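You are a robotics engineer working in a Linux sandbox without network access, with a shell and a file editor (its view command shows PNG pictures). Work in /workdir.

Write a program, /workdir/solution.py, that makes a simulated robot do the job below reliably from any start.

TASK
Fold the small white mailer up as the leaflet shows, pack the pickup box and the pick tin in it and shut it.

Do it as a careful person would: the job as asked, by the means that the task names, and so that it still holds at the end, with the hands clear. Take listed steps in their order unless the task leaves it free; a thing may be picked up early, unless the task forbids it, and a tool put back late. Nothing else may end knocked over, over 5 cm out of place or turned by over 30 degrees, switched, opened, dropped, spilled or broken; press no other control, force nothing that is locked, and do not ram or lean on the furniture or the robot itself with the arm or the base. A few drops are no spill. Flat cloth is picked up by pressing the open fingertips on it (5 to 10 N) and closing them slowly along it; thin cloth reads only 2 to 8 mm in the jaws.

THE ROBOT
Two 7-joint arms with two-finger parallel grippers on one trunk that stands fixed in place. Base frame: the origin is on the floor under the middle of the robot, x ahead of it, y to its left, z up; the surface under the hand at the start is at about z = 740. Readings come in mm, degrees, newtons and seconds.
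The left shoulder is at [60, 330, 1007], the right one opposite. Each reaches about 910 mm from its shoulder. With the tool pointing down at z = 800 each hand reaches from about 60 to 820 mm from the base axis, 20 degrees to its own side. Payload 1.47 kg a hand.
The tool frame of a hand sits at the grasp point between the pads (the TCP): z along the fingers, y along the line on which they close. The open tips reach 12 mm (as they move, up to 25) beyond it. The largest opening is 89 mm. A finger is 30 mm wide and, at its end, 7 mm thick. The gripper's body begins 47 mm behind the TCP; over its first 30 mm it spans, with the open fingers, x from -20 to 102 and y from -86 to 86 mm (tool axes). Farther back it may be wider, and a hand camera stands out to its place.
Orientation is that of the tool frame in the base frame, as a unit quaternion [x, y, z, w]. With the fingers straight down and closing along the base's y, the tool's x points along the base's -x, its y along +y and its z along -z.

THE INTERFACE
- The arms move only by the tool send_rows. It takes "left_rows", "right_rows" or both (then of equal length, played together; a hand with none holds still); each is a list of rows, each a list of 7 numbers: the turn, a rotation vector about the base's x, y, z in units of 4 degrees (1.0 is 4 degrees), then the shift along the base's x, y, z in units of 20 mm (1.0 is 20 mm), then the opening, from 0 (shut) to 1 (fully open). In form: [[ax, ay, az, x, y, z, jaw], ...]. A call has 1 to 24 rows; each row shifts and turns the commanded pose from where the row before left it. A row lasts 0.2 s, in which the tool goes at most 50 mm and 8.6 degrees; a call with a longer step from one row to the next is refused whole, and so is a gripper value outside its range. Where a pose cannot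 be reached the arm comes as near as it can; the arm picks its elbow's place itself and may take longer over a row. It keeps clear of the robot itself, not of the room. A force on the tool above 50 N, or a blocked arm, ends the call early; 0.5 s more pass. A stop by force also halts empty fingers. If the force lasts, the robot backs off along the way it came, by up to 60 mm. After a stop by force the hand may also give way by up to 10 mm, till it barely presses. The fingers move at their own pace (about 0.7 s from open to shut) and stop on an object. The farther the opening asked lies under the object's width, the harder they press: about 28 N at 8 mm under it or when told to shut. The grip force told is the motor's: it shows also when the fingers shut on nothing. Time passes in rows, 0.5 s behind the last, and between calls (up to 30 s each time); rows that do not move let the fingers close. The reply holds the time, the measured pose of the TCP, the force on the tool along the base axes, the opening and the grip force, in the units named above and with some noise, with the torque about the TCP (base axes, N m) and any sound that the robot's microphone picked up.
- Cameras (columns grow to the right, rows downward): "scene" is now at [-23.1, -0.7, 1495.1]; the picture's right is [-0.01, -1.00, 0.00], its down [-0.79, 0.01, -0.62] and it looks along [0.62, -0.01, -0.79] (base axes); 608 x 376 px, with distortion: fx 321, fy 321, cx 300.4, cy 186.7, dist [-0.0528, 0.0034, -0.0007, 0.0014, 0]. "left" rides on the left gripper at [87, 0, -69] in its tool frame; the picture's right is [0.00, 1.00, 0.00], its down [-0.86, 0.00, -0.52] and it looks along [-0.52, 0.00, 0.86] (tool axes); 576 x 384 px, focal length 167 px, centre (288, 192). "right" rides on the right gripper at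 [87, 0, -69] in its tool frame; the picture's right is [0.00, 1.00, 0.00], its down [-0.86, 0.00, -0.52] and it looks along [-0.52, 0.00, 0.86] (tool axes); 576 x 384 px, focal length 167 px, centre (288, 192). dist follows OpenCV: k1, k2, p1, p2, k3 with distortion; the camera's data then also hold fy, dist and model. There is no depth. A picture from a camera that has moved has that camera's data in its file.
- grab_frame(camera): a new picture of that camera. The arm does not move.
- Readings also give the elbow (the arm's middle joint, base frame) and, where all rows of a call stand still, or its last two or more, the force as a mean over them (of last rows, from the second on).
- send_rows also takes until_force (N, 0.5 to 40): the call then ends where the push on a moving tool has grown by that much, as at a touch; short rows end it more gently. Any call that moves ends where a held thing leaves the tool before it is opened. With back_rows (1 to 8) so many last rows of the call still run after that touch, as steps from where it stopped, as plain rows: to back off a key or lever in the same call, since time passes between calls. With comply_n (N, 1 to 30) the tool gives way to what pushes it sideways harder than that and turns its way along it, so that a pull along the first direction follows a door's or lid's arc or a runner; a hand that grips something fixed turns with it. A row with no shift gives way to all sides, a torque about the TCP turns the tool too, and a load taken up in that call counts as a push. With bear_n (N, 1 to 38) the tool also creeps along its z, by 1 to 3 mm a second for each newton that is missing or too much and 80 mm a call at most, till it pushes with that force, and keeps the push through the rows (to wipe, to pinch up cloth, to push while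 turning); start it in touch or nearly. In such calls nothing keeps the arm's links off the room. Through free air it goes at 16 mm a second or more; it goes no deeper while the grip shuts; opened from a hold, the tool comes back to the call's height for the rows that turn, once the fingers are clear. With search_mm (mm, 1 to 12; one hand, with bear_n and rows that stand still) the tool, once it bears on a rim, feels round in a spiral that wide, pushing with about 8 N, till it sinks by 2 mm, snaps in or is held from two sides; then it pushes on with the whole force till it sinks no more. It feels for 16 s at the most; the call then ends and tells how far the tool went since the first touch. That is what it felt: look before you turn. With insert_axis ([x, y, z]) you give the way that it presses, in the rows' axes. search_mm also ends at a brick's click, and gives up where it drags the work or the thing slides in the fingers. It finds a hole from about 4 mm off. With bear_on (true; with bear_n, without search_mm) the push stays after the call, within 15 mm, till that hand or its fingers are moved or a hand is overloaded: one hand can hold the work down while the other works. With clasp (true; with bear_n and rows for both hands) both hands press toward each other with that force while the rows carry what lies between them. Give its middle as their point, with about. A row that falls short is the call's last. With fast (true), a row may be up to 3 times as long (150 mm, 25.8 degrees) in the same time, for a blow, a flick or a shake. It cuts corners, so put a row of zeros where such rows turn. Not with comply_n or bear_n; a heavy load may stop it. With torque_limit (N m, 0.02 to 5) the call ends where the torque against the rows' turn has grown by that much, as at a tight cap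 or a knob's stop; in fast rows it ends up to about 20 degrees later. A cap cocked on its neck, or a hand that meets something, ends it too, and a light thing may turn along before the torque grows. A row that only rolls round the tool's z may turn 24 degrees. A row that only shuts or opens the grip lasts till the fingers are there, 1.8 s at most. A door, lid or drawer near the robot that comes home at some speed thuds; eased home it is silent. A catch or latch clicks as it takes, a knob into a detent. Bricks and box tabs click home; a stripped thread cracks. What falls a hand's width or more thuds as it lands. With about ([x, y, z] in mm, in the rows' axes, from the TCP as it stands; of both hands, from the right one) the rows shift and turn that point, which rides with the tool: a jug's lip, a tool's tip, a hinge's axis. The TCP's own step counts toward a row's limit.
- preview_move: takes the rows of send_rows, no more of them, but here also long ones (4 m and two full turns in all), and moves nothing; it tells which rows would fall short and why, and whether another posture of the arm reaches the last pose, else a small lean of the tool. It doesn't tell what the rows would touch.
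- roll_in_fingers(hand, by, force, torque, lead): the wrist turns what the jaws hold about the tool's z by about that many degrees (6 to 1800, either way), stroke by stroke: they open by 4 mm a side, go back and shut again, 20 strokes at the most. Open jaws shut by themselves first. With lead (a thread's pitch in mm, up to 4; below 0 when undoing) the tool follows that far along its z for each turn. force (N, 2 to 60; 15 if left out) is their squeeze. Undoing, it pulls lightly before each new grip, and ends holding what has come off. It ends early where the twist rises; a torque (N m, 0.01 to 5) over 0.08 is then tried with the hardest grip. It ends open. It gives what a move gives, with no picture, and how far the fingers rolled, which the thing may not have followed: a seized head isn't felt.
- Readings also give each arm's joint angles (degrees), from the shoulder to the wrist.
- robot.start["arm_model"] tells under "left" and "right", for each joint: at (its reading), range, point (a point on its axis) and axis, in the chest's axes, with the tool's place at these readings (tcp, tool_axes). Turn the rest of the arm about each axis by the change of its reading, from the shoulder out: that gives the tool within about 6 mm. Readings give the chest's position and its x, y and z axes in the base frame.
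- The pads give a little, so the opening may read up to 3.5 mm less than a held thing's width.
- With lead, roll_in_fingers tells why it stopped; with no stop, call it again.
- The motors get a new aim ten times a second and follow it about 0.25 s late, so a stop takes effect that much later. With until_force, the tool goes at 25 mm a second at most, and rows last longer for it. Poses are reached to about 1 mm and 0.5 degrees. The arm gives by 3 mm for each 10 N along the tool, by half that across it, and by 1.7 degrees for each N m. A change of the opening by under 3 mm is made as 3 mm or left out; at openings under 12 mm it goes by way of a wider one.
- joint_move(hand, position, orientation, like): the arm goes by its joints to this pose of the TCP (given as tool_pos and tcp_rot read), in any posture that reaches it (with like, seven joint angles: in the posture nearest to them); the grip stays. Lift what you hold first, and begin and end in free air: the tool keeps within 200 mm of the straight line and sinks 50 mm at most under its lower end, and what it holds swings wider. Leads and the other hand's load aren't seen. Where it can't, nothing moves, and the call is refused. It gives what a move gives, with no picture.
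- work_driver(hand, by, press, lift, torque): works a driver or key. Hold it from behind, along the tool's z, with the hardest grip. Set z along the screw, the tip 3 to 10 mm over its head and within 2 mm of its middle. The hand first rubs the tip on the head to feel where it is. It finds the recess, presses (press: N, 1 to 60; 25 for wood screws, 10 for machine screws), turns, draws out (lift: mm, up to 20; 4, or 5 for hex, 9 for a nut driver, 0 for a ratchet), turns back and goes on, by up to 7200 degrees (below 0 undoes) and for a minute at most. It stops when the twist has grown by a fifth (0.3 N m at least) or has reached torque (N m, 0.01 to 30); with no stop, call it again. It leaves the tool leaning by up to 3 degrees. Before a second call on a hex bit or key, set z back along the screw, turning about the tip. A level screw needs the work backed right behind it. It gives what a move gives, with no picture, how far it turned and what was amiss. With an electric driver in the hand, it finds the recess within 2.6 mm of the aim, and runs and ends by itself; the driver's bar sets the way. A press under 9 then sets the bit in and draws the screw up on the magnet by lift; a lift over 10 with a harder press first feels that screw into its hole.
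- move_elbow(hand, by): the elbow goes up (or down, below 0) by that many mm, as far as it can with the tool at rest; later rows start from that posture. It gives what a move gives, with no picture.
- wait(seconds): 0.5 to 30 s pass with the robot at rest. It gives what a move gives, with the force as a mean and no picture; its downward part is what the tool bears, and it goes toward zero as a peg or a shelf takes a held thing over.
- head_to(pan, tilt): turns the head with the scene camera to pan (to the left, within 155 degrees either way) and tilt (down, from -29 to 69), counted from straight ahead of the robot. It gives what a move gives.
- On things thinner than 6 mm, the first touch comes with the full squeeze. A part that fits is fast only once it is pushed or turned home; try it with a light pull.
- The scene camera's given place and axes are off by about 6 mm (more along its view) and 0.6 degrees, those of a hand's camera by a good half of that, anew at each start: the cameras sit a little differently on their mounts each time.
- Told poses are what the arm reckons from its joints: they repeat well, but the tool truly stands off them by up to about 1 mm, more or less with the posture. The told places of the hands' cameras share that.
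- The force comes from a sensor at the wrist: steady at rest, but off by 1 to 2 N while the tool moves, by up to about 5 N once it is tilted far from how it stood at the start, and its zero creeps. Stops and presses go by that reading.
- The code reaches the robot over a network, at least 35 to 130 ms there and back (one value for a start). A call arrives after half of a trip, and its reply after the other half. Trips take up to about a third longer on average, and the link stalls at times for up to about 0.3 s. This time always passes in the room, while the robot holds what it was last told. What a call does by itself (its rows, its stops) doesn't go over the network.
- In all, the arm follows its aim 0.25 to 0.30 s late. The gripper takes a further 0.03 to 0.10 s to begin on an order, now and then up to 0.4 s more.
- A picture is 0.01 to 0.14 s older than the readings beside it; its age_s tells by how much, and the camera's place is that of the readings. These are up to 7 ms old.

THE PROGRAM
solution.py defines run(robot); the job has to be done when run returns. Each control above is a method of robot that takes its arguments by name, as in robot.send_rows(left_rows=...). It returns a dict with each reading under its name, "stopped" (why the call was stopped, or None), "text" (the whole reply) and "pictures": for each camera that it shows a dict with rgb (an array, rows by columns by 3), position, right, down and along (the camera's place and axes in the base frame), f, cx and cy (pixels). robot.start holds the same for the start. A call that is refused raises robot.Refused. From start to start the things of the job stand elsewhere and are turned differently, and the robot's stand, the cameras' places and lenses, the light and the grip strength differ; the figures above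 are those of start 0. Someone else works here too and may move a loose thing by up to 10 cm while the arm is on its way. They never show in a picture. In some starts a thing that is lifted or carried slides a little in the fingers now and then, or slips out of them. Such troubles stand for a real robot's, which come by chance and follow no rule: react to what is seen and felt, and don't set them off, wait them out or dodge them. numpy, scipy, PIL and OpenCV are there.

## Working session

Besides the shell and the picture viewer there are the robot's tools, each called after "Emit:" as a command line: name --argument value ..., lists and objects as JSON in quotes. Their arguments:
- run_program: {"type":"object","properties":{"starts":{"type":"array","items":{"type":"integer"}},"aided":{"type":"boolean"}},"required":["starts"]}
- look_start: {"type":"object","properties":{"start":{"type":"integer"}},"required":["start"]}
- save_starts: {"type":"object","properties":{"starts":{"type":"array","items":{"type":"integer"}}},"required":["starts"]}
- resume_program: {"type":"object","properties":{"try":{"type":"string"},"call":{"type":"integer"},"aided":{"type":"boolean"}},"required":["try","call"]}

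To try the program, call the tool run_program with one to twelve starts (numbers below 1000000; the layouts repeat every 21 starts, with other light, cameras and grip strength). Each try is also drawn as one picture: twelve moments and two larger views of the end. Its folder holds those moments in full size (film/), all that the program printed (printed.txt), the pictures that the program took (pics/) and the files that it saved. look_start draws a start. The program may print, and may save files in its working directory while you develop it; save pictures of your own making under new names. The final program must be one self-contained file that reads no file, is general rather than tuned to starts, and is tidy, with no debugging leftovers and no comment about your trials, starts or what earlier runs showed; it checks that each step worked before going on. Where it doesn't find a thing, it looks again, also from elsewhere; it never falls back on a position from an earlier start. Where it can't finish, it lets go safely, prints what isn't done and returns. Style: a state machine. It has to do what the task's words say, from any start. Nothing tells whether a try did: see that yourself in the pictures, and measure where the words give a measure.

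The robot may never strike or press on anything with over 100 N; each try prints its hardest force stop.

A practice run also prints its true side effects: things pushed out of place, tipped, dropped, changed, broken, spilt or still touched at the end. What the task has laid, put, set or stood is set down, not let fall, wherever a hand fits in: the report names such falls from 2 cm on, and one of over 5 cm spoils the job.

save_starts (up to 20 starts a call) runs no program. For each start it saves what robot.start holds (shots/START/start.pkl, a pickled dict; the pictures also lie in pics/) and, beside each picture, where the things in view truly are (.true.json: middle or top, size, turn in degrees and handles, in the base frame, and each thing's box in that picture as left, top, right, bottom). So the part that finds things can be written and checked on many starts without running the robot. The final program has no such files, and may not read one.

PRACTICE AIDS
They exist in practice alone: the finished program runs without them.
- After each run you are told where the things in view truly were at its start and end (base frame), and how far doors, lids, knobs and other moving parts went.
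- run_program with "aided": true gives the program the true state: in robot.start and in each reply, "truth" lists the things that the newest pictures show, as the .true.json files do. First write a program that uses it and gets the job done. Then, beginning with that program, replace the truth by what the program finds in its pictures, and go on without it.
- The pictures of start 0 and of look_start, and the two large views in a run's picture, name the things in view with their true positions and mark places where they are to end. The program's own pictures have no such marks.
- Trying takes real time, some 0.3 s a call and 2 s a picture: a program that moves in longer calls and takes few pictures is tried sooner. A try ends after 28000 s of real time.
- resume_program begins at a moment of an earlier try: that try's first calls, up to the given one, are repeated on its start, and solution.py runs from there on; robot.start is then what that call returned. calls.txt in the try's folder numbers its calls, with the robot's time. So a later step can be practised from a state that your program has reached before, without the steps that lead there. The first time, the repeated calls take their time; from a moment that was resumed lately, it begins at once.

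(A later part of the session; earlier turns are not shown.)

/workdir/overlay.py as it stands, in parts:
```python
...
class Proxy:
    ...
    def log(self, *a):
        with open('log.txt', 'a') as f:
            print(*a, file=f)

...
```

```bash
cd /workdir; cat > lg.py <<'E'
"""lg.py RUN [from_call [to_call]] [-v] : condensed log"""
import sys,glob,re
a=[x for x in sys.argv[1:] if x!='-v']; verbose='-v' in sys.argv
for d in sorted(glob.glob(f'/workdir/runs/{a[0]}*')):
    print('#####',d.split('/')[-1]); lo=a[1] if len(a)>1 else '0'; hi=a[2] if len(a)>2 else '9999'; n=0; on=False
    for l in open(d+'/log.txt'):
        l=l.rstrip(); m=re.match(r'(\d+) [\d.]+ ',l)
        if m: n=int(m[1])
        if not on and (n>=int(lo) if lo.isdigit() else l.startswith('===== '+lo)): on=True
        elif on and (n>int(hi) if hi.isdigit() else l.startswith('===== '+hi)): print(l[:200]); break
        if not on: continue
        l=re.sub(r'^(\d+) [\d.]+ ',r'\1 ',l); l=re.sub(r'locate:\d+>','',l); l=re.sub(r'(-?\d+\.\d)(?=[, ])',lambda m:'%.0f'%float(m[1]) if 'err' not in l and 'w'+m[1] not in l else m[1],l)
        l=l.replace(',741,',',').replace(' w0.0','').replace('(the readings are from after the stop)','').replace('the force on the tool changed by as much as was asked; the commanded pose now lies on the row\'s li','touch')
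        if not verbose:
            if m and l.endswith('#') : continue
            if l.startswith('   fit'):
                if ' 34 ' in l: print('   fit',l[-4:],end='')
                continue
            l=re.sub(r'\|[lr] \S+ (F\S+)( w\S+)?',r'|h\1',l)
        print(l[:200])
E
python3 lg.py 048_start16 LIFT_LID 163
```

```text
##### 048_start16
===== LIFT_LID after call 38
   fit 0.96   locate: err 0.7,-1.0,0.4 before 0.3,-1.2,0.3
44 lift_lid:1115>hold_for_back_wall:1107  |L -22,-0,4 F1,1,15 # M@445,45,-65,0
   fit 0.99   locate: err 0.8,-1.0,0.4 before 0.7,-1.0,0.4
51 lift_lid:1117>prise:940  |hF-3,1,16 |R 197,-1,106 F6,-0,3 w71.5 # M@444,45,-65,0 T=7 L=29 B=7
52 lift_lid:1117>prise:943  |hF-3,1,17 |R 249,-2,106 F0,1,0.0 w69.9 # T=0 B=-0 L=6
53 lift_lid:1122  |hF-3,1,17 |R 176,-1,118 F1,1,-1 w70.5 # T=4 L=27 B=15
54 lift_lid:1125  |hF-3,1,17 |R 177,-1,118 F3,-0,0 w2.9 # T=1 L=31 B=22
55 lift_lid:1129  |hF-3,-0,17 |R 135,-1,157 F-1,-0,-4 w3.1 # M@444,45,742,-65,0 T=-4 F=1 L=10 B=56
56 lift_lid:1132  |hF-3,0.0,16 |R 260,-1,152 F0,0,0 # M@444,45,-65,0 T=-1 B=43 L=11
===== BACK_WALL after call 56 L=11 B=43 F=1
58 back_wall:1141>crease:950  |hF-4,-0,16 |R 20,0,32 F12,-9,16 # B=140 L=-24 rbe=-10 lbe=-10
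59 back_wall:1141>crease:953  |hF-4,-0,16 |R 17,1,28 F12,-9,20 # B=145 L=-33 rbe=-22 lbe=-22
60 back_wall:1141>crease:953  |hF-4,0,16 |R 15,1,25 F12,-11,25 # B=151 L=-43 rbe=-40 lbe=-40
61 back_wall:1141>crease:955  |hF-3,-0,17 |R 120,-2,41 F0,0,-1 # M@444,46,-65,0 L=-18 B=75 rbe=-21 lbe=-21
62 back_wall:1143  |L -136,0,71 F-0,-0,-0 |R 221,-2,272 F-0,0,-0 # M@443,46,-65,0
===== FRONT_WALL after call 62 L=-18 B=75 F=1 rbe=-21 lbe=-21
   fit 0.91   locate: err -0.1,-1.6,0.2 before 2.6,0.4,0.4
   fit 0.88   locate: err 0.2,-1.8,0.4 before -0.1,-1.6,0.2
78 front_wall:1157>prise:940  |L -76,28,47 F-9,-0,-3 w28.3 |hF7,-1,22 # B=74 F=14 L=-20
81 front_wall:1160>crease:950  |L -19,-49,28 F-12,-2,14 |hF5,0,22 # F=145 rfe=-21 lfe=-21
82 front_wall:1160>crease:953  |L -15,-49,22 F-11,-2,14 |hF6,0,23 # rfe=-53 F=154 lfe=-53
83 front_wall:1160>crease:955  |L -121,-49,42 F-2,-1,-0 |hF6,1,22 # F=79 rfe=-28 lfe=-28
84 front_wall:1162  |L -111,-49,101 F-0,-0,0 w40.0 |R 220,-42,271 F0,0,-0 # M@442,46,742,-65,0
===== SQUARE_UP after call 84 L=-20 B=74 F=79 rbe=-21 lbe=-21 rfe=-28 lfe=-28
85 square_up:1169  |L -61,46,131 F-0,-0,0 w40.0 # lbe=-20
   fit 0.45   fit 0.50   fit 0.50   locate: err -5.0,-6.0,-1.7 before 0.6,-0.9,0.4
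88 square_up:1172  |L -58,45,22 F0,0,0 w2.9 # M@436,53,742,-67,0 F=90
89 square_up:1174  |L 6,-27,22 F-0,0,0 w2.9 # M@466,-10,742,0,0 B=73 lbe=-19 rbe=-19
90 square_up:1177  |L -57,46,132 F0,0,0 w26.8 # M@466,-10,0,0 F=79
===== RIGHT_EARS after call 90 L=-20 B=73 F=79 rbe=-19 lbe=-19 rfe=-28 lfe=-28
   fit 0.83   locate: err -0.3,-0.6,-0.1 before 2.0,-5.0,0.0
   fit 0.80   locate: err -0.6,-0.4,-0.0 before -0.3,-0.6,-0.1
105 ears:1197  |hF-0,0,20 |R 28,-72,20 F-0,-1,0 # rbe=138
106 ears:1197  |hF-0,0,21 |R 37,-64,20 F1,-1,0 # rbe=154
107 ears:1200  |hF-0,0,20 |R 1,-170,100 F1,0,-0 # rbe=78
108 ears:1197  |hF-0,0,20 |R -37,-62,18 F1,-0,1 # rfe=157 rbe=101 F=78 B=81
109 ears:1200  |hF-1,0,20 |R 0,-170,101 F1,0.0,-0 # B=72 rbe=78 rfe=82
110 ears:1202  |L -0,91,131 F-0,-0,0 |R 0,-150,150 F1,-0,-0 # M@464,-8,742,0,0
   fit 0.88   locate: err 0.4,-0.2,-0.0 before 1.4,-2.4,-0.0
===== LEFT_EARS after call 111 L=-20 B=72 F=78 rbe=78 lbe=-19 rfe=82 lfe=-28
   fit 0.88   locate: err 0.0,-0.8,0.0 before 0.4,-0.2,-0.0
121 ears:1194>steady:963  |R -2,-32,8 F5,1,14 # M@464,-8,0,0
   fit 0.77   locate: err 0.5,-1.0,0.2 before 0.0,-0.8,0.0
126 ears:1197  |L 28,73,21 F-1,2,1 |hF2,1,20 # lbe=139 B=74
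127 ears:1197  |L 38,66,21 F-2,2,1 |hF2,1,20 # lbe=153 B=65
128 ears:1200  |L -0,171,101 F-2,1,-1 |hF2,1,20 # lbe=78
129 ears:1197  |L -37,64,20 F0,-0,0 |hF2,1,20 # lfe=154 lbe=97 F=73 B=74
130 ears:1200  |L 0.0,172,101 F-1,1,-0 |hF2,0,20 # B=66 lfe=78 lbe=78
131 ears:1202  |L 1,151,151 F-0,0,0.0 |R 0,-91,129 F1,-0,0 # M@462,-9,0,0
   fit 0.86   locate: err 0.6,-1.7,-0.0 before 2.5,-0.0,0.2
===== LEFT_WALL after call 132 L=-20 B=66 F=73 rbe=78 lbe=78 rfe=82 lfe=78
   fit 0.88   locate: err 0.7,-1.6,-0.2 before 0.6,-1.7,-0.0
   fit 0.83   locate: err 0.9,-1.9,-0.0 before 0.7,-1.6,-0.2
148 left_wall:1256>raise_side_wall:1219  |L 1,227,0 F-2,11,7 |hF1,1,20 # M@462,-10,0,0
149 left_wall:1256>raise_side_wall:1220  |L 0,224,21 F1,6,1 |hF0,-0,22 # M@462,-11,0,0 li=7 lt=7 lo=3
150 left_wall:1256>raise_side_wall:1221  |L 1,79,94 F1,2,0 |hF-0,-3,22 # M@463,-13,-1,0 li=10 lt=12 F=72 lo=96 lbe=106 lfe=111
151 left_wall:1256>raise_side_wall:1223  |L 0,70,94 F0,1,1 |hF-0,-3,22 # F=69 B=66 lo=97 lfe=111 lbe=107
152 left_wall:1256>raise_side_wall:1224  |L 0,79,81 F0,1,2 w49.9 |hF-0,-3,22 # li=13 lt=31 F=68 lo=98 lfe=112 lbe=109
153 left_wall:1262  |R 5,-85,44 F0,0,6 w90.0 # M@463,-13,742,-1,0 lt=38 rbe=82 rfe=86 lo=94 lbe=106 B=75
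154 left_wall:1264  |R -1,-86,46 F1,-1,5 w51.5 # M@462,-14,-1,0 li=12 lt=44 rbe=79 rfe=84 lo=90 lbe=90 lfe=90 rw=-1 F=92
155 left_wall:1266>roll_inner_wall:1229  |L 0,76,7 F0,-3,2 w29.6 |hF1,-1,6 # li=72 lo=89 lt=91 B=89
156 left_wall:1266>roll_inner_wall:1232  |L 0,84,7 F-1,-1,0 w14.0 # M@463,-11,742,0,0 lo=90 li=108 lt=70 rfe=79 rbe=74 B=90 >> stopped in row 5 (left hand): the held thing left the tool
157 left_wall:1266>roll_inner_wall:1232  |L 0,83,7 F-0,-0,0 w14.0 |R -2,-86,46 F-1,-1,7 w52.5 # M@463,-11,0,0 B=91
158 left_wall:1266>roll_inner_wall:1233  |L 0,85,7 F0,0,0 w9.1 |hF0,-1,7 # M@463,-11,742,0,0 li=111
159 left_wall:1266>roll_inner_wall:1235  |L -0,80,89 F-0,0,-0 w40.0 |hF0,0,5 # M@463,-10,744,0,2 li=62 lt=47 ro=2 lfe=88 lbe=88 lo=56
160 left_wall:1267  |R 1,-140,129 F0,-0,-0 # M@463,-9,0,0 lfe=80 lbe=78 F=80 B=75 rbe=72 rfe=76
161 left_wall:1268>check_side_wall:1247  |L 1,91,150 F-0,0,0 # ro=1
   fit 0.60   fit 0.39   fit 0.35   locate: err 0.8,-5.7,0.2 before -0.1,-1.9,-0.0
!!!!! SETBACK the side wall sprang open
164 282.9 let_go:923  |L -0.8,94.6,239.6 F0.0,0.1,0.0 w12.0 #
```

```bash
cd /workdir; python3 lg.py 048_start0 FRONT_WALL 141 | grep -v "ears:" ; python3 lg.py 048_start9 FRONT_WALL 186 | grep -v "ears:"; for r in 037 038; do echo == $r; cut -c1-200 runs/${r}*/printed.txt | tail -32; done
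```

```text
##### 048_start0
===== FRONT_WALL after call 44 L=-14 B=73 F=1 lbe=-12 rbe=-12
   fit 0.89   locate: err -0.1,-0.2,-0.0 before 2.0,2.2,0.4
52 front_wall:1155  |R 24,26,3 F0,3,24 # B=71
   fit 0.99   locate: err 0.3,-0.4,0.1 before -0.1,-0.2,-0.0
55 front_wall:1157>prise:934  |L -110,28,11 F-0,-0,0 w30.0 |hF7,3,20 # M@488,17,-65,0
58 front_wall:1157>prise:940  |L -76,29,50 F-9,1,5 w31.5 |hF7,2,20 # F=50
59 front_wall:1157>prise:943  |L -114,28,47 F-0,-0,0 w30.0 |hF7,2,22 # F=21
61 front_wall:1160>crease:950  |L -20,-49,27 F-16,-2,15 |hF6,1,21 # F=146 rfe=-23 lfe=-23
62 front_wall:1160>crease:953  |L -16,-49,21 F-12,-2,14 |hF7,1,21 # rfe=-57 F=156 lfe=-57
63 front_wall:1160>crease:955  |L -121,-49,42 F-1,-0,0 |hF7,1,21 # F=80 rfe=-30 lfe=-30
64 front_wall:1162  |L -111,-49,100 F-0,-0,0 w40.0 |R 224,-40,270 F-0,0,0 # M@486,18,-65,0
===== SQUARE_UP after call 64 L=-14 B=71 F=80 lbe=-12 rbe=-12 rfe=-30 lfe=-30
   fit 0.50   fit 0.86   fit 0.76   locate: err 0.5,0.8,0.4 before 2.5,1.9,0.1
68 square_up:1172  |L -58,46,20 F-0,-0,0 w2.8 # M@485,21,742,-65,0 F=90 B=69
69 square_up:1174  |L -3,-47,20 F-0,-0,0 w2.8 # M@497,-45,742,0,0 B=67
70 square_up:1177  |L -57,46,130 F-0,0,0 w26.8 # M@497,-45,0,0 F=80
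===== RIGHT_EARS after call 70 L=-14 B=67 F=80 lbe=-12 rbe=-12 rfe=-30 lfe=-30
   fit 0.89   locate: err 0.0,0.2,-0.3 before 3.0,0.0,0.0
   fit 0.81   locate: err 0.3,0.3,-0.0 before 1.0,0.2,-0.3
   fit 0.92   locate: err 0.7,-0.0,-0.1 before 2.3,-1.7,-0.0
===== LEFT_EARS after call 89 L=-14 B=66 F=78 lbe=-12 rbe=77 rfe=79 lfe=-30
   fit 0.91   locate: err 1.0,-0.8,-0.1 before 0.7,-0.0,-0.1
   fit 0.86   locate: err 0.9,-0.8,-0.1 before 1.0,-0.8,-0.1
   fit 0.88   locate: err 1.0,-1.7,-0.2 before 1.9,0.2,-0.1
===== LEFT_WALL after call 109 L=-14 B=63 F=75 lbe=80 rbe=77 rfe=79 lfe=81
   fit 0.94   locate: err 0.6,-0.1,-0.2 before 1.0,-1.7,-0.2
   fit 0.90   locate: err 1.2,-0.7,0.0 before 0.6,-0.1,-0.2
127 left_wall:1256>raise_side_wall:1220  |L 0,224,20 F0,8,1 |hF1,-1,22 # M@493,-45,0,0 li=7 lt=7 lo=2
128 left_wall:1256>raise_side_wall:1221  |L 0,78,93 F-0,3,0 |hF0,-3,22 # M@493,-49,0,0 li=10 lt=13 F=74 lo=97 lbe=104 lfe=116
129 left_wall:1256>raise_side_wall:1223  |L -0,70,93 F1,2,2 |hF0,-4,22 # M@493,-48,0,0 lt=12 F=70 lo=98 lbe=106
130 left_wall:1256>raise_side_wall:1224  |L 0,77,81 F0,2,2 w49.5 |hF0,-3,22 # li=13 lt=29 lo=100 F=68 B=62 lbe=111 lfe=121
131 left_wall:1262  |R 4,-86,44 F0,0,8 w90.8 # M@493,-49,0,0 li=12 lt=36 lo=97 lbe=109 lfe=116 B=68
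132 left_wall:1264  |R -1,-86,47 F0,0,3 w50.8 # li=11 lt=46 rfe=78 lo=90 lbe=90 lfe=90 B=86 >> stopped in row 6 (right hand): the held thing left the tool
133 left_wall:1264  |L 0,76,80 F-0,2,1 w49.5 |R -2,-86,46 F1,-0,6 w51.5 # lt=46 F=89
134 left_wall:1266>roll_inner_wall:1229  |L 0,72,8 F-0,-3,5 w30.0 |hF1,1,6 # M@494,-48,0,0 li=61 lt=98 F=90 B=89
135 left_wall:1266>roll_inner_wall:1232  |L 0,83,6 F0,-0,0 w14.0 # M@494,-47,742,0,0 li=109 lt=70 rfe=74 rbe=72 F=91 >> stopped in row 5 (left hand): the held thing left the tool
136 left_wall:1266>roll_inner_wall:1232  |L -0,83,7 F0,-0,-0 w14.0 |R -2,-86,46 F1,-0,6 w51.5 # B=90
137 left_wall:1266>roll_inner_wall:1233  |L -0,84,6 F0,-2,0 w9.2 |hF1,1,6 # M@494,-46,742,0,0 li=110
138 left_wall:1266>roll_inner_wall:1235  |L -1,80,89 F-0,0,0 w40.0 |hF1,1,6 # li=63 rfe=73 rbe=72 lt=52 lfe=88 lbe=87 lo=56
139 left_wall:1267  |R -0,-139,128 F0,0,0 # M@494,-46,0,0 li=61 lfe=81 lbe=81 L=-16 F=80 B=74 rbe=70 rfe=70
   fit 0.66   locate: err 1.6,-3.4,-0.4 before 0.2,1.3,0.0
!!!!! SETBACK the side wall sprang open
142 245.6 let_go:923  |L -2.2,94.6,239.5 F0.0,-0.1,0.2 w12.0 #
##### 048_start9
===== FRONT_WALL after call 63 L=-15 B=74 F=1 lbe=-15 rbe=-15
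   fit 0.99   locate: err -0.8,0.7,-0.8 before 2.0,1.6,-0.5
   fit 0.99   locate: err -0.5,0.7,-0.8 before -0.8,0.7,-0.8
78 front_wall:1157>prise:938  |L -97,28,6 F-10,2,-0 w31.6 |hF6,1,22 # F=3
79 front_wall:1157>prise:940  |L -76,27,47 F-9,1,-3 w28.4 |hF9,-1,23 # B=73 F=14
82 front_wall:1160>crease:950  |L -19,-49,28 F-12,0,11 |hF6,1,22 # F=145 rfe=-20 lfe=-20
83 front_wall:1160>crease:953  |L -16,-49,25 F-12,-1,15 |hF7,1,22 # F=150 rfe=-39 lfe=-39
84 front_wall:1160>crease:955  |L -121,-49,42 F-0,0,1 |hF6,0,23 # F=78 rfe=-19 lfe=-19
85 front_wall:1162  |L -111,-49,102 F-0,-0,0 w40.0 |R 220,-41,270 F0,1,0 # M@537,-28,-64,0
===== SQUARE_UP after call 85 L=-15 B=73 F=78 lbe=-15 rbe=-15 rfe=-19 lfe=-19
   fit 0.80   locate: err -0.6,1.4,-0.5 before 1.7,2.9,-0.8
88 square_up:1172  |L -58,45,22 F0,0,0 w2.9 # M@536,-23,742,-65,0 F=89 B=70
89 square_up:1174  |L -80,-68,22 F0,1,0 w2.9 # M@497,-28,742,0,0 B=69
90 square_up:1177  |L -58,47,132 F-0,0,0 w26.7 # M@496,-28,0,0 F=78
===== RIGHT_EARS after call 90 L=-15 B=69 F=78 lbe=-15 rbe=-15 rfe=-19 lfe=-19
   fit 0.88   locate: err 1.6,0.1,-0.0 before 4.0,-2.0,0.0
   fit 0.87   locate: err 1.5,-0.2,-0.0 before 1.6,0.1,-0.0
   fit 0.89   locate: err 0.7,-0.1,0.0 before 2.5,-2.2,-0.0
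===== LEFT_EARS after call 111 L=-15 B=68 F=72 lbe=-14 rbe=78 rfe=77 lfe=-19
   fit 0.87   locate: err 0.5,0.1,0.0 before 0.7,-0.1,0.0
   fit 0.83   locate: err 0.9,0.2,-0.2 before 1.5,0.1,0.0
   fit 0.89   locate: err 0.8,0.0,-0.3 before 2.9,2.2,-0.2
===== LEFT_WALL after call 132 L=-15 B=71 F=72 lbe=62 rbe=78 rfe=77 lfe=80
   fit 0.91   locate: err 1.0,0.0,-0.1 before 0.8,0.0,-0.3
   fit 0.84   locate: err 0.8,0.4,-0.3 before 1.0,0.0,-0.1
149 left_wall:1256>raise_side_wall:1220  |L -2,223,21 F-0,4,0 |hF0,-0,22 # li=4 lt=5 lo=5
150 left_wall:1256>raise_side_wall:1221  |L -1,80,95 F0,2,0 |hF1,-2,22 # M@493,-31,-1,0 li=9 lt=11 B=67 lo=96 lfe=109 lbe=106
151 left_wall:1256>raise_side_wall:1223  |L -1,73,94 F1,1,0 |hF2,-2,21 # li=10 lt=11 F=69 B=66 lfe=108
152 left_wall:1256>raise_side_wall:1224  |L -1,80,82 F0,1,2 w49.6 |hF1,-2,21 # li=13 lt=30 F=68 lo=98 B=66 lfe=112 lbe=109
153 left_wall:1262  |R 4,-85,45 F0,-0,8 w88.4 # M@495,-34,742,1,0 li=11 lt=36 lo=94 lbe=104 lfe=112 F=79
154 left_wall:1264  |R -2,-86,45 F1,-1,4 w51.9 # M@495,-36,1,0 lt=42 lo=90 lfe=90 lbe=90 F=89
155 left_wall:1266>roll_inner_wall:1229  |L -0,75,10 F1,-3,5 w30.4 |hF1,0,5 # M@495,-31,1,0 li=63 lo=89 lt=97 rfe=71 rbe=73 B=90
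156 left_wall:1266>roll_inner_wall:1232  |L -0,85,10 F1,-1,7 w15.7 |hF0,-0,6 # M@495,-25,0,0 li=102 lt=72 rfe=62 rbe=64
157 left_wall:1266>roll_inner_wall:1233  |L 0,87,9 F1,-1,4 w9.6 |hF0,-1,5 # M@495,-26,0,0 li=110 lo=90 lt=70 F=90 B=91
158 left_wall:1266>roll_inner_wall:1235  |L -1,82,90 F0,-0,0 w39.1 |hF1,-1,5 # M@495,-26,742,0,0 lt=77 li=102 L=-16
159 left_wall:1267  |R -0,-121,111 F1,-0,-0 # M@495,-26,0,0 rfe=60 F=83 >> stopped in row 3 (right hand): the held thing left the tool
   fit 0.66   locate: err 5.6,2.0,-0.5 before -2.2,-1.6,-0.3
===== RIGHT_WALL after call 162 L=-16 B=91 F=83 lbe=90 rbe=64 rfe=60 lfe=90 li=102 lt=77 lo=90
   fit 0.72   locate: err 2.5,1.4,-0.2 before 5.6,2.0,-0.5
172 right_wall:1277>seat:1244  |L -1,86,63 F5,-1,19 # M@495,-26,743,0,1 lt=80 li=99 B=83
173 right_wall:1277>seat:1244  |L -1,87,63 F3,-1,22 # M@495,-26,744,0,2 B=86 F=86 >> heard: click, click
174 right_wall:1277>seat:1244  |L -1,87,63 F2,-0,24 # M@495,-25,745,0,2 B=87 F=87
   fit 0.52   fit 0.61   fit 0.63   locate: err -1.1,0.6,1.7 before 2.5,0.4,-0.2
177 right_wall:1279>raise_side_wall:1218  |hF2,-1,24 |R -1,-241,132 F0,-0,0 # M@495,-25,744,0,2
180 right_wall:1279>raise_side_wall:1220  |hF1,-1,24 |R -1,-222,20 F0,-4,-0 # M@494,-24,743,0,1 ri=6 rt=7 ro=6
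181 right_wall:1279>raise_side_wall:1221  |hF1,0,23 |R 0,-78,93 F0,0,-0 # M@495,-24,743,0,1 lt=89 li=91 ro=0
183 right_wall:1279>raise_side_wall:1224  |hF1,-0,24 |R -1,-77,80 F0,-0,-0 w49.9 # ri=0
184 right_wall:1280>roll_inner_wall:1229  |hF1,-1,23 |R -0,-76,6 F0,0,0 w29.3 # M@495,-24,742,1,1 rbe=60 rt=45
185 right_wall:1280>roll_inner_wall:1232  |hF1,0,24 |R -1,-85,7 F0,0,0 w13.3 # M@495,-24,743,1,1 rfe=59
!!!!! SETBACK the side wall is not doubled between the jaws
187 323.1 let_go:923  |L 3.5,110.8,150.0 F0.1,-0.1,0.1 w11.9 # M@494,-26,741,1,0
== 037
eased |l 0.7,81.7,80.4 F-0.1,1.4,1.8 |r -0.4,-82.4,50.4 F0.2,-0.9,4.0 fw=87.5 bw=None M=480,-11,741/0/0
52.5
150 |l -0.0,72.2,16.4 F0.1,-1.7,0.4 low=90.3 lwt=99.0 liw=48.3 fw=87.7 bw=86.5
160 |l 0.5,75.4,7.1 F1.0,-0.4,2.2 low=90.1 lwt=98.7 liw=60.0 fw=87.7 bw=86.6
       29.9 1.2
w66 |l 0.3,76.9,7.2 F0.1,-1.9,3.0 low=89.0 lwt=92.6 liw=69.9 fw=88.0 bw=87.0
       26.5 7.8
w72 |l 0.5,83.5,7.9 F-1.0,1.0,4.1 low=89.9 lwt=71.3 liw=108.9 fw=90.6 bw=89.3
       9.1 6.0
w77 |l 0.1,84.0,6.2 F0.1,0.1,0.2 low=89.6 lwt=79.6 liw=99.6 fw=90.6 bw=89.4
       13.3 0.0
   >> heard: click, click
shut |l -0.1,85.3,6.2 F-0.2,-2.3,0.2 low=89.7 lwt=80.9 liw=99.6 fw=90.6 bw=89.4
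       9.1 27.5
ease |l 0.1,84.2,6.4 F-0.2,-0.1,0.2 low=89.6 lwt=81.0 liw=98.3 fw=90.6 bw=89.4
       14.3 0.1
open |l 0.2,76.5,7.8 F-0.1,0.0,0.4 low=89.6 lwt=81.0 liw=98.3 fw=90.6 bw=89.4
       40.3 0.0
free |l 0.4,73.5,99.2 F0.1,-0.3,-0.1 low=89.6 lwt=81.0 liw=98.3 fw=90.6 bw=None M=480,-11,742/0/0
   T  M=480,-11,741/0/0 bw=89.4 fw=90.6 l=-27.1 lbe=89.5 lfe=89.5 liw=98.3 low=89.6 lwt=81.0 rbe=74.4 rfe=74.7
== 038
seat |l -0.6,88.2,62.0 F3.1,-0.9,19.6 |r -0.7,-120.6,120.7 F0.4,0.1,-0.1 lwt=86.4 liw=92.9 low=89.5 M=480,-11,744/0/2
push |r -0.3,-226.0,0.6 F-0.5,-8.5,3.7 row=0.6 rwt=0.4 riw=-0.0
lift |r -1.3,-221.4,21.9 F1.0,-2.8,0.2 row=7.2 rwt=5.5 riw=5.0
45 |r -0.0,-78.9,95.2 F0.3,-3.3,1.0 row=90.4 rwt=27.3 riw=11.1 fw=None bw=None
70 |r -0.8,-78.7,81.6 F0.7,-1.8,1.1 row=90.4 rwt=47.3 riw=11.6 fw=None bw=None M=479,-9,742/0/0
160 |r -0.8,-74.1,9.8 F0.3,2.9,4.4 row=89.9 rwt=98.7 riw=60.4 fw=None bw=87.8
       30.4 1.5
77 |r -0.3,-80.4,11.4 F1.0,5.3,4.6 row=89.4 rwt=72.3 riw=101.0 fw=None bw=87.8
       16.4 10.3
shut |r -0.2,-83.2,10.7 F1.1,5.1,5.0 row=89.9 rwt=72.6 riw=107.6 fw=None bw=87.4
       9.9 27.3
free |r -0.9,-81.3,91.5 F0.9,-0.3,-0.1 row=89.6 rwt=78.3 riw=100.9 fw=None bw=None M=479,-9,742/0/0
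   >> heard: click, click
seat |l -2.1,88.0,61.6 F0.9,-1.1,19.8 |r -3.2,-87.8,62.0 F4.8,2.7,16.2 rwt=80.9 riw=98.3 row=89.5 M=479,-9,741/0/0
   T  M=476,-9,741/0/0 lbe=89.5 lfe=89.5 liw=87.0 low=89.5 lwt=92.3 rbe=89.5 rfe=89.5 riw=98.3 row=89.6 rwt=80.9
```

```bash
cd /workdir && wc -l src/*.py && cat src/p1_base.py src/p2_arms.py
```

```text
  169 src/p1_base.py
  229 src/p2_arms.py
  219 src/p3_eyes.py
  107 src/p4_plan.py
  683 src/p5_job.py
 1407 total
"""Folds the small white mailer as its leaflet shows, packs the pickup box and the pick tin, and shuts it.

Lengths are in mm, angles in degrees, forces in N. Most moves are written in the mailer's frame: its origin
lies on the table under the middle of the base, u (x) points to the lid, v (y) to the left and z up;
w is the distance from the middle toward the side that is being worked on.
"""
import math
import re
from collections import Counter
from dataclasses import dataclass
from enum import Enum, auto
from typing import NamedTuple

import cv2
import numpy as np
from scipy.optimize import least_squares
from scipy.spatial.transform import Rotation

TABLE = 740.0
X, Y, Z = np.eye(3)
LEFT, RIGHT = 1, -1
HANDS = (LEFT, RIGHT)
NAME = {LEFT: "left", RIGHT: "right"}


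class Setback(Exception):
    """A step did not work out."""


def require(condition, complaint):
    if not condition:
        raise Setback(complaint)


# ---------------------------------------------------------------- geometry

def vec(*values):
    return np.array(values, float)


def unit(v):
    return np.asarray(v, float) / np.linalg.norm(v)


def sind(angle):
    return math.sin(math.radians(angle))


def cosd(angle):
    return math.cos(math.radians(angle))


def wrap(angle, period=360):
    return (angle + period / 2) % period - period / 2


def heading(angle):
    return vec(cosd(angle), sind(angle), 0)


def turn(axis, angle):
    return cv2.Rodrigues(unit(axis) * math.radians(angle))[0]


class Place(NamedTuple):
    """A frame that lies on the table."""
    x: float
    y: float
    yaw: float = 0.0

    @property
    def axes(self):
        return turn(Z, self.yaw)

    def to_base(self, points):
        return np.asarray(points, float) @ self.axes.T + vec(self.x, self.y, TABLE)

    def to_local(self, points):
        return (np.asarray(points, float) - vec(self.x, self.y, TABLE)) @ self.axes

    def toward(self, other, share):
        return Place(self.x + share * (other.x - self.x), self.y + share * (other.y - self.y),
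                     self.yaw + share * wrap(other.yaw - self.yaw))

    def distance(self, other):
        return math.hypot(other.x - self.x, other.y - self.y)


# ---------------------------------------------------------------- the things

CARD = 3.0
RIM = 62.0


def mailer_cut():
    """The blank's panels: name -> (parent, point on the crease, direction of the crease, outline when flat)."""
    def across(half):
        return half + [(u, -v) for u, v in reversed(half)]

    cut = {
        "base": (None, None, None, across([(-54, 88.2), (54, 88.2)])),
        "front": ("base", (-54, 0), Y, across([(-101.5, 0.1), (-104.5, 8), (-112.4, 11), (-112.4, 85), (-54, 85)])),
        "back": ("base", (54, 0), -Y, across([(54, 85), (113.2, 85)])),
        "lid": ("back", (113.2, 0), -Y, across([(113.2, 77.2), (218, 77.2)])),
        "flap": ("lid", (218, 0), -Y, across([(218, 72), (253.5, 72), (264.5, 65.5), (270, 54)])),
    }
    ear = [(56.5, 85), (110, 85), (109.5, 108), (95.3, 134.5), (56.5, 134.5)]
    wing = [(115, 77.2), (118, 87.5), (124, 98.5), (134, 109), (147, 119.5), (159, 126.5), (193, 126.5), (211, 77.2)]
    for s in HANDS:
        for name, parent, w, outline in (
                ("front ear", "front", 85, [(-u, v) for u, v in ear]),
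                ("back ear", "back", 85, ear),
                ("wing", "lid", 77.2, wing),
                ("outer", "base", 88.2, [(-55.3, 88.2), (55.3, 88.2), (55.3, 147.5), (-55.3, 147.5)]),
                ("top", ("outer", s), 147.2, [(-51.3, 147.2), (51.3, 147.2), (51.3, 154.1), (-51.3, 154.1)]),
                ("inner", ("top", s), 154.1, [(-51.8, 154.1), (51.8, 154.1), (47.8, 211), (-47.8, 211)])):
            cut[name, s] = (parent, (0, s * w), s * X, [(u, s * v) for u, v in outline])
    return cut


CUT = mailer_cut()


class Face(NamedTuple):
    """A flat face of a thing. The edges of a firm one are known well enough to measure the thing's place by."""
    corners: np.ndarray
    normal: np.ndarray
    firm: bool = True


def mailer_faces(folds, loose=()):
    """Both faces of each panel, with the creases bent by the angles in folds. Loose panels may stand otherwise."""
    poses, faces = {}, []
    for name, (parent, point, axis, outline) in CUT.items():
        rot, shift, firm = poses.get(parent, (np.eye(3), vec(0, 0, CARD / 2), True))
        if folds.get(name):
            bend, pivot = turn(axis, folds[name]), vec(*point, 0)
            rot, shift = rot @ bend, rot @ (pivot - bend @ pivot) + shift
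        firm = firm and name not in loose
        poses[name] = rot, shift, firm
        middle = np.c_[outline, np.zeros(len(outline))] @ rot.T + shift
        faces += [Face(middle + side * CARD / 2 * rot[:, 2], side * rot[:, 2], firm) for side in (1, -1)]
    return faces


def prism_faces(outline, bottom, top):
    low, high = (np.c_[outline, np.full(len(outline), z)] for z in (bottom, top))
    return [Face(high, Z)] + [Face(np.array([low[i - 1], low[i], high[i], high[i - 1]]),
                                   unit(np.cross(low[i] - low[i - 1], Z))) for i in range(len(low))]


@dataclass(eq=False)
class Item:
    """A thing to be packed. Its own x runs along the fingers' width, its y across the jaws."""
    name: str
    faces: list
    tint: tuple  # range of its warmth, see View
    mark: str  # the colour that nothing else has
    width: float
    radius: float
    yaws: tuple  # the turns in which it looks different


BOX = Item("pickup box", prism_faces([(46, 21), (-46, 21), (-46, -21), (46, -21)], 0, 19), (-9, -0.25), "teal",
           42, 50, tuple(range(-180, 0, 10)))
TIN = Item("pick tin", prism_faces([25 * heading(a)[:2] for a in range(0, 360, 15)], 8, 16), (0.2, 9), "orange",
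           50, 25, (0,))
CARD_TINT = (-9, -0.2)


# ---------------------------------------------------------------- moving

TIP = 24.0  # from the TCP to the ends of the shut fingers
OPEN = 89.0
JOINT_STIFFNESS = vec(430, 520, 800, 800, 400, 400, 400)  # N m / rad


class Way(NamedTuple):
    """A waypoint: where the ends of the shut fingers are, the tool's axes and the opening. None: as before."""
    tip: object = None
    rot: object = None
    jaw: float = None
    step: float = 40.0  # the longest row
    rows: int = 1  # the fewest rows

    def but(self, **changes):
        return self._replace(**changes)


def tool(along, camera):
    """Tool axes with the fingers along one direction and the camera's side toward another."""
    z = unit(along)
    x = unit(camera - z * np.dot(camera, z))
    return np.column_stack([x, np.cross(z, x), z])


def upright(camera, toward=X, lean=0):
    """Fingers down, with the wrist leaning toward a direction."""
    return turn(np.cross(Z, toward), lean) @ tool(-Z, camera)


def shortfall(jaw):
    """How far the finger ends draw back at this opening."""
    return 54.3 - math.sqrt(55 ** 2 - (jaw / 2 - 8.5) ** 2)


def jaws_at(point, rot, jaw, step=40.0):
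    """The waypoint that has the middle between the open finger ends at this point."""
    return Way(np.asarray(point, float) + shortfall(jaw) * rot[:, 2], rot, jaw, step)


def against(point, normal, rot, step=40.0):
    """The waypoint at which the shut fingers rest at this point on a face with this normal."""
    a, b = rot[:, 0] @ normal, rot[:, 1] @ normal
    offset = 15 * math.tanh(5 * a) * rot[:, 0] + 7 * math.tanh(5 * b) * rot[:, 1]
    return Way(point + offset + normal * (15 * abs(a) + 7 * abs(b) - offset @ normal), rot, 0, step)


class Chain:
    """The kinematics of one arm in the base frame."""

    def __init__(self, start, hand):
        model, origin, axes = start["arm_model"][NAME[hand]], start["chest position"], np.array(start["chest axes"])
        self.zero, self.range = np.array(model["at"]), np.array(model["range"])
        self.points, self.axes = np.array(model["point"]) @ axes + origin, np.array(model["axis"]) @ axes
        self.tcp = np.array(model["tcp"]) @ axes + origin
        self.rot = Rotation.from_matrix((np.array(model["tool_axes"]) @ axes).T).as_matrix()
        self.hand = hand

    def forward(self, joints):
        """The TCP, the tool's axes, and a point on each joint's axis and its direction."""
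        rot, shift, points, axes = np.eye(3), np.zeros(3), np.zeros((7, 3)), np.zeros((7, 3))
        for i in range(7):
            points[i], axes[i] = rot @ self.points[i] + shift, rot @ self.axes[i]
            bend = turn(axes[i], joints[i] - self.zero[i])
            rot, shift = bend @ rot, bend @ (shift - points[i]) + points[i]
        return rot @ self.tcp + shift, rot @ self.rot, points, axes

    def posture(self, tcp, rot):
        """Joint angles for this pose with the elbow up and the wrist unflipped."""
        camera = self.hand * math.degrees(math.atan2(rot[1, 0], rot[0, 0]))
        wanted = vec(0, 20, 15, 110, 0, 50, wrap(camera + 35) - 15)
        joints = wanted.copy()
        for k in range(60):
            at, axes_now, points, axes = self.forward(joints)
            error = np.r_[(tcp - at) / 300, cv2.Rodrigues(rot @ axes_now.T)[0].ravel()]
            jacobian = np.vstack([np.cross(axes, at - points).T / 300, axes.T])
            inverse = jacobian.T @ np.linalg.inv(jacobian @ jacobian.T + 1e-3 * np.eye(6))
            change = inverse @ error + (k < 45) * 0.3 * (np.eye(7) - inverse @ jacobian) @ np.radians(wanted - joints)
            joints += np.degrees(change * min(1, 0.4 / (np.abs(change).max() + 1e-9)))
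            joints = np.clip(joints, self.range[:, 0] + 2, self.range[:, 1] - 2)
        return joints


class Arms:
    """Moves both arms along waypoints that are given in a frame on the table."""

    def __init__(self, robot):
        self.robot, self.reply = robot, robot.start
        self.frame = Place(0, 0)
        self.chains = {hand: Chain(robot.start, hand) for hand in HANDS}
        self.ordered = {hand: self.measured(hand) for hand in HANDS}
        self.jaws = {hand: self.width(hand) for hand in HANDS}
        self.clicks = 0

    def reading(self, hand, name):
        return np.asarray(self.reply[f"{NAME[hand]}_{name}"], float)

    def measured(self, hand):
        return self.reading(hand, "tool_pos"), Rotation.from_quat(self.reading(hand, "tcp_rot")).as_matrix()

    def width(self, hand):
        return float(self.reading(hand, "width"))

    def force(self, hand):
        return self.reading(hand, "contact_force") @ self.frame.axes

    def local(self, tcp, rot):
        return self.frame.to_local(tcp + TIP * rot[:, 2]), self.frame.axes.T @ rot

    def in_base(self, way):
        rot = self.frame.axes @ way.rot
        return self.frame.to_base(way.tip) - TIP * rot[:, 2], rot

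    def aim(self, hand):
        """The waypoint that the hand was last sent to."""
        return Way(*self.local(*self.ordered[hand]), self.jaws[hand])

    def tip(self, hand):
        """Where the hand's finger ends are."""
        return self.local(*self.measured(hand))[0]

    def give(self, hand, force):
        """How far the arm gives way to this force on the finger ends."""
        tcp, rot, points, axes = self.chains[hand].forward(self.reading(hand, "joint angles"))
        jacobian = (np.cross(axes, tcp + TIP * rot[:, 2] - points) @ self.frame.axes).T / 1000
        return 1000 * (jacobian / JOINT_STIFFNESS) @ jacobian.T @ force

    def rows_for(self, routes):
        """Cuts the hands' routes into rows that keep step with each other."""
        now, rows = {hand: self.aim(hand) for hand in routes}, []
        for k in range(max(map(len, routes.values()))):
            legs, count = {}, 1
            for hand, route in routes.items():
                way, old = route[k] if k < len(route) else Way(), now[hand]
                new = Way(*(old[i] if way[i] is None else way[i] for i in range(3)))
                shift, spin = np.asarray(new.tip, float) - old.tip, Rotation.from_matrix(new.rot @ old.rot.T)
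                legs[hand], now[hand] = (old, shift, spin.as_rotvec(), new.jaw), new.but(tip=old.tip + shift)
                count = max(count, way.rows, math.ceil(np.linalg.norm(shift) / way.step - 1e-6),
                            math.ceil(math.degrees(spin.magnitude()) / 7 - 1e-6))
            rows += [{hand: Way(old.tip + shift * i / count, cv2.Rodrigues(spin * i / count)[0] @ old.rot, jaw)
                      for hand, (old, shift, spin, jaw) in legs.items()} for i in range(1, count + 1)]
        return rows

    def send(self, rows, **options):
        """Plays up to 24 rows; tells why they were stopped, if they were."""
        lists, ordered, jaws = {}, dict(self.ordered), dict(self.jaws)
        for row in rows:
            for hand in rows[0]:
                way = row.get(hand) or Way(*self.local(*ordered[hand]), jaws[hand])
                (tcp, rot), (old_tcp, old_rot) = self.in_base(way), ordered[hand]
                spin = np.degrees(Rotation.from_matrix(rot @ old_rot.T).as_rotvec())
                lists.setdefault(f"{NAME[hand]}_rows", []).append(
                    np.r_[spin / 4, (tcp - old_tcp) / 20, np.clip(way.jaw / OPEN, 0, 1)].tolist())
                ordered[hand], jaws[hand] = (tcp, rot), way.jaw
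        self.reply = self.robot.send_rows(**lists, **options)
        self.ordered, self.jaws = ordered, jaws
        self.clicks += self.reply["text"].count("click")
        if self.reply["stopped"]:
            touch = "as much as was asked" in self.reply["text"]
            self.ordered.update({hand: self.measured(hand) for hand in (rows[0] if touch else HANDS)})
            return "touch" if touch else "loss" if "held thing" in self.reply["text"] else "block"
        return None

    def move(self, routes, holding=False, **options):
        """Takes the hands along their routes (hand -> waypoints). True if until_force ended the move."""
        rows, jolts = self.rows_for(routes), 0
        while rows:
            before = {hand: self.aim(hand) for hand in HANDS}
            bearing = [hand for hand in HANDS if hand not in routes and np.linalg.norm(self.force(hand)) > 8]
            stop = self.send(rows[:24], **options)
            if stop == "touch":
                return True
            if stop is None:
                rows = rows[24:]
                continue
            # The move goes on after a jolt to the hand that holds the mailer down, or when loose card left the jaws.
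            row, name = re.search(r"stopped in row (\d+) \((\w+) hand", self.reply["text"]).groups()
            if stop == "block":
                jolts += 1
                require(jolts < 3 and name in map(NAME.get, bearing), f"the {name} hand was blocked")
            else:
                require(not holding, "the thing slipped out of the fingers")
            rest = rows[max(int(row) - 1 - (stop == "block"), 0):]
            still = {hand: [before[hand].but(step=4)] for hand in HANDS if hand not in routes}
            rows = self.rows_for({hand: [Way()] * len(still) + [rest[0][hand]] for hand in routes} | still) + rest[1:]
        for hand in routes:
            if np.linalg.norm(self.tip(hand) - self.aim(hand).tip) > 10 + 1.5 * np.linalg.norm(self.force(hand)):
                self.ordered[hand] = self.measured(hand)
                raise Setback(f"the {NAME[hand]} hand fell short of its aim")
        return False

    def go(self, hand, *ways, **options):
        return self.move({hand: ways}, **options)

    def shift(self, hand, by, step=40.0, **options):
        return self.go(hand, Way(self.aim(hand).tip + by, step=step), **options)

    def repose(self, hand, way):
        """Takes a hand in free air to this waypoint, by its joints unless its posture is already about right."""
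        tcp, rot = self.in_base(way)
        joints = self.chains[hand].posture(tcp, rot)
        if np.abs(joints - self.reading(hand, "joint angles")).max() > 35:
            self.reply = self.robot.joint_move(hand=NAME[hand], position=tcp.tolist(), like=joints.tolist(),
                                               orientation=Rotation.from_matrix(rot).as_quat().tolist())
            self.ordered[hand] = self.measured(hand) if self.reply["stopped"] else (tcp, rot)
            require(not self.reply["stopped"], "a hand was blocked")
        else:
            self.go(hand, way)

    def push(self, hand, force, zero, along=np.eye(3)):
        """Leans the fingers on what they touch until they exert this force, as far as it lies along these axes."""
        size = np.linalg.norm(force)
        for _ in range(3):
            missing = along.T @ along @ (force + self.force(hand) - zero)
            if np.linalg.norm(missing) < max(1.5, 0.12 * size):
                break
            self.shift(hand, self.give(hand, missing * min(1, size / np.linalg.norm(missing))), step=4)
        return (zero - self.force(hand)) @ force / size

    def hold_down(self, hand, point, rot, force, sideways=(0, 0)):
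        """Presses the shut fingers down on the card at this point."""
        tip = np.asarray(point, float) + (15 * abs(rot[2, 0]) + 1.5 * abs(rot[2, 1])) * Z
        self.go(hand, Way(tip + 22 * Z, rot, 0), Way(tip + 9 * Z, step=14))
        zero = self.force(hand)
        self.go(hand, Way(tip + 3 * Z), Way(tip - self.give(hand, force * Z), step=6))
        require(self.push(hand, vec(*sideways, -force), zero) > force / 2 and abs(self.tip(hand)[2] - tip[2]) < 8,
                "the fingers did not come to bear on the mailer")
```

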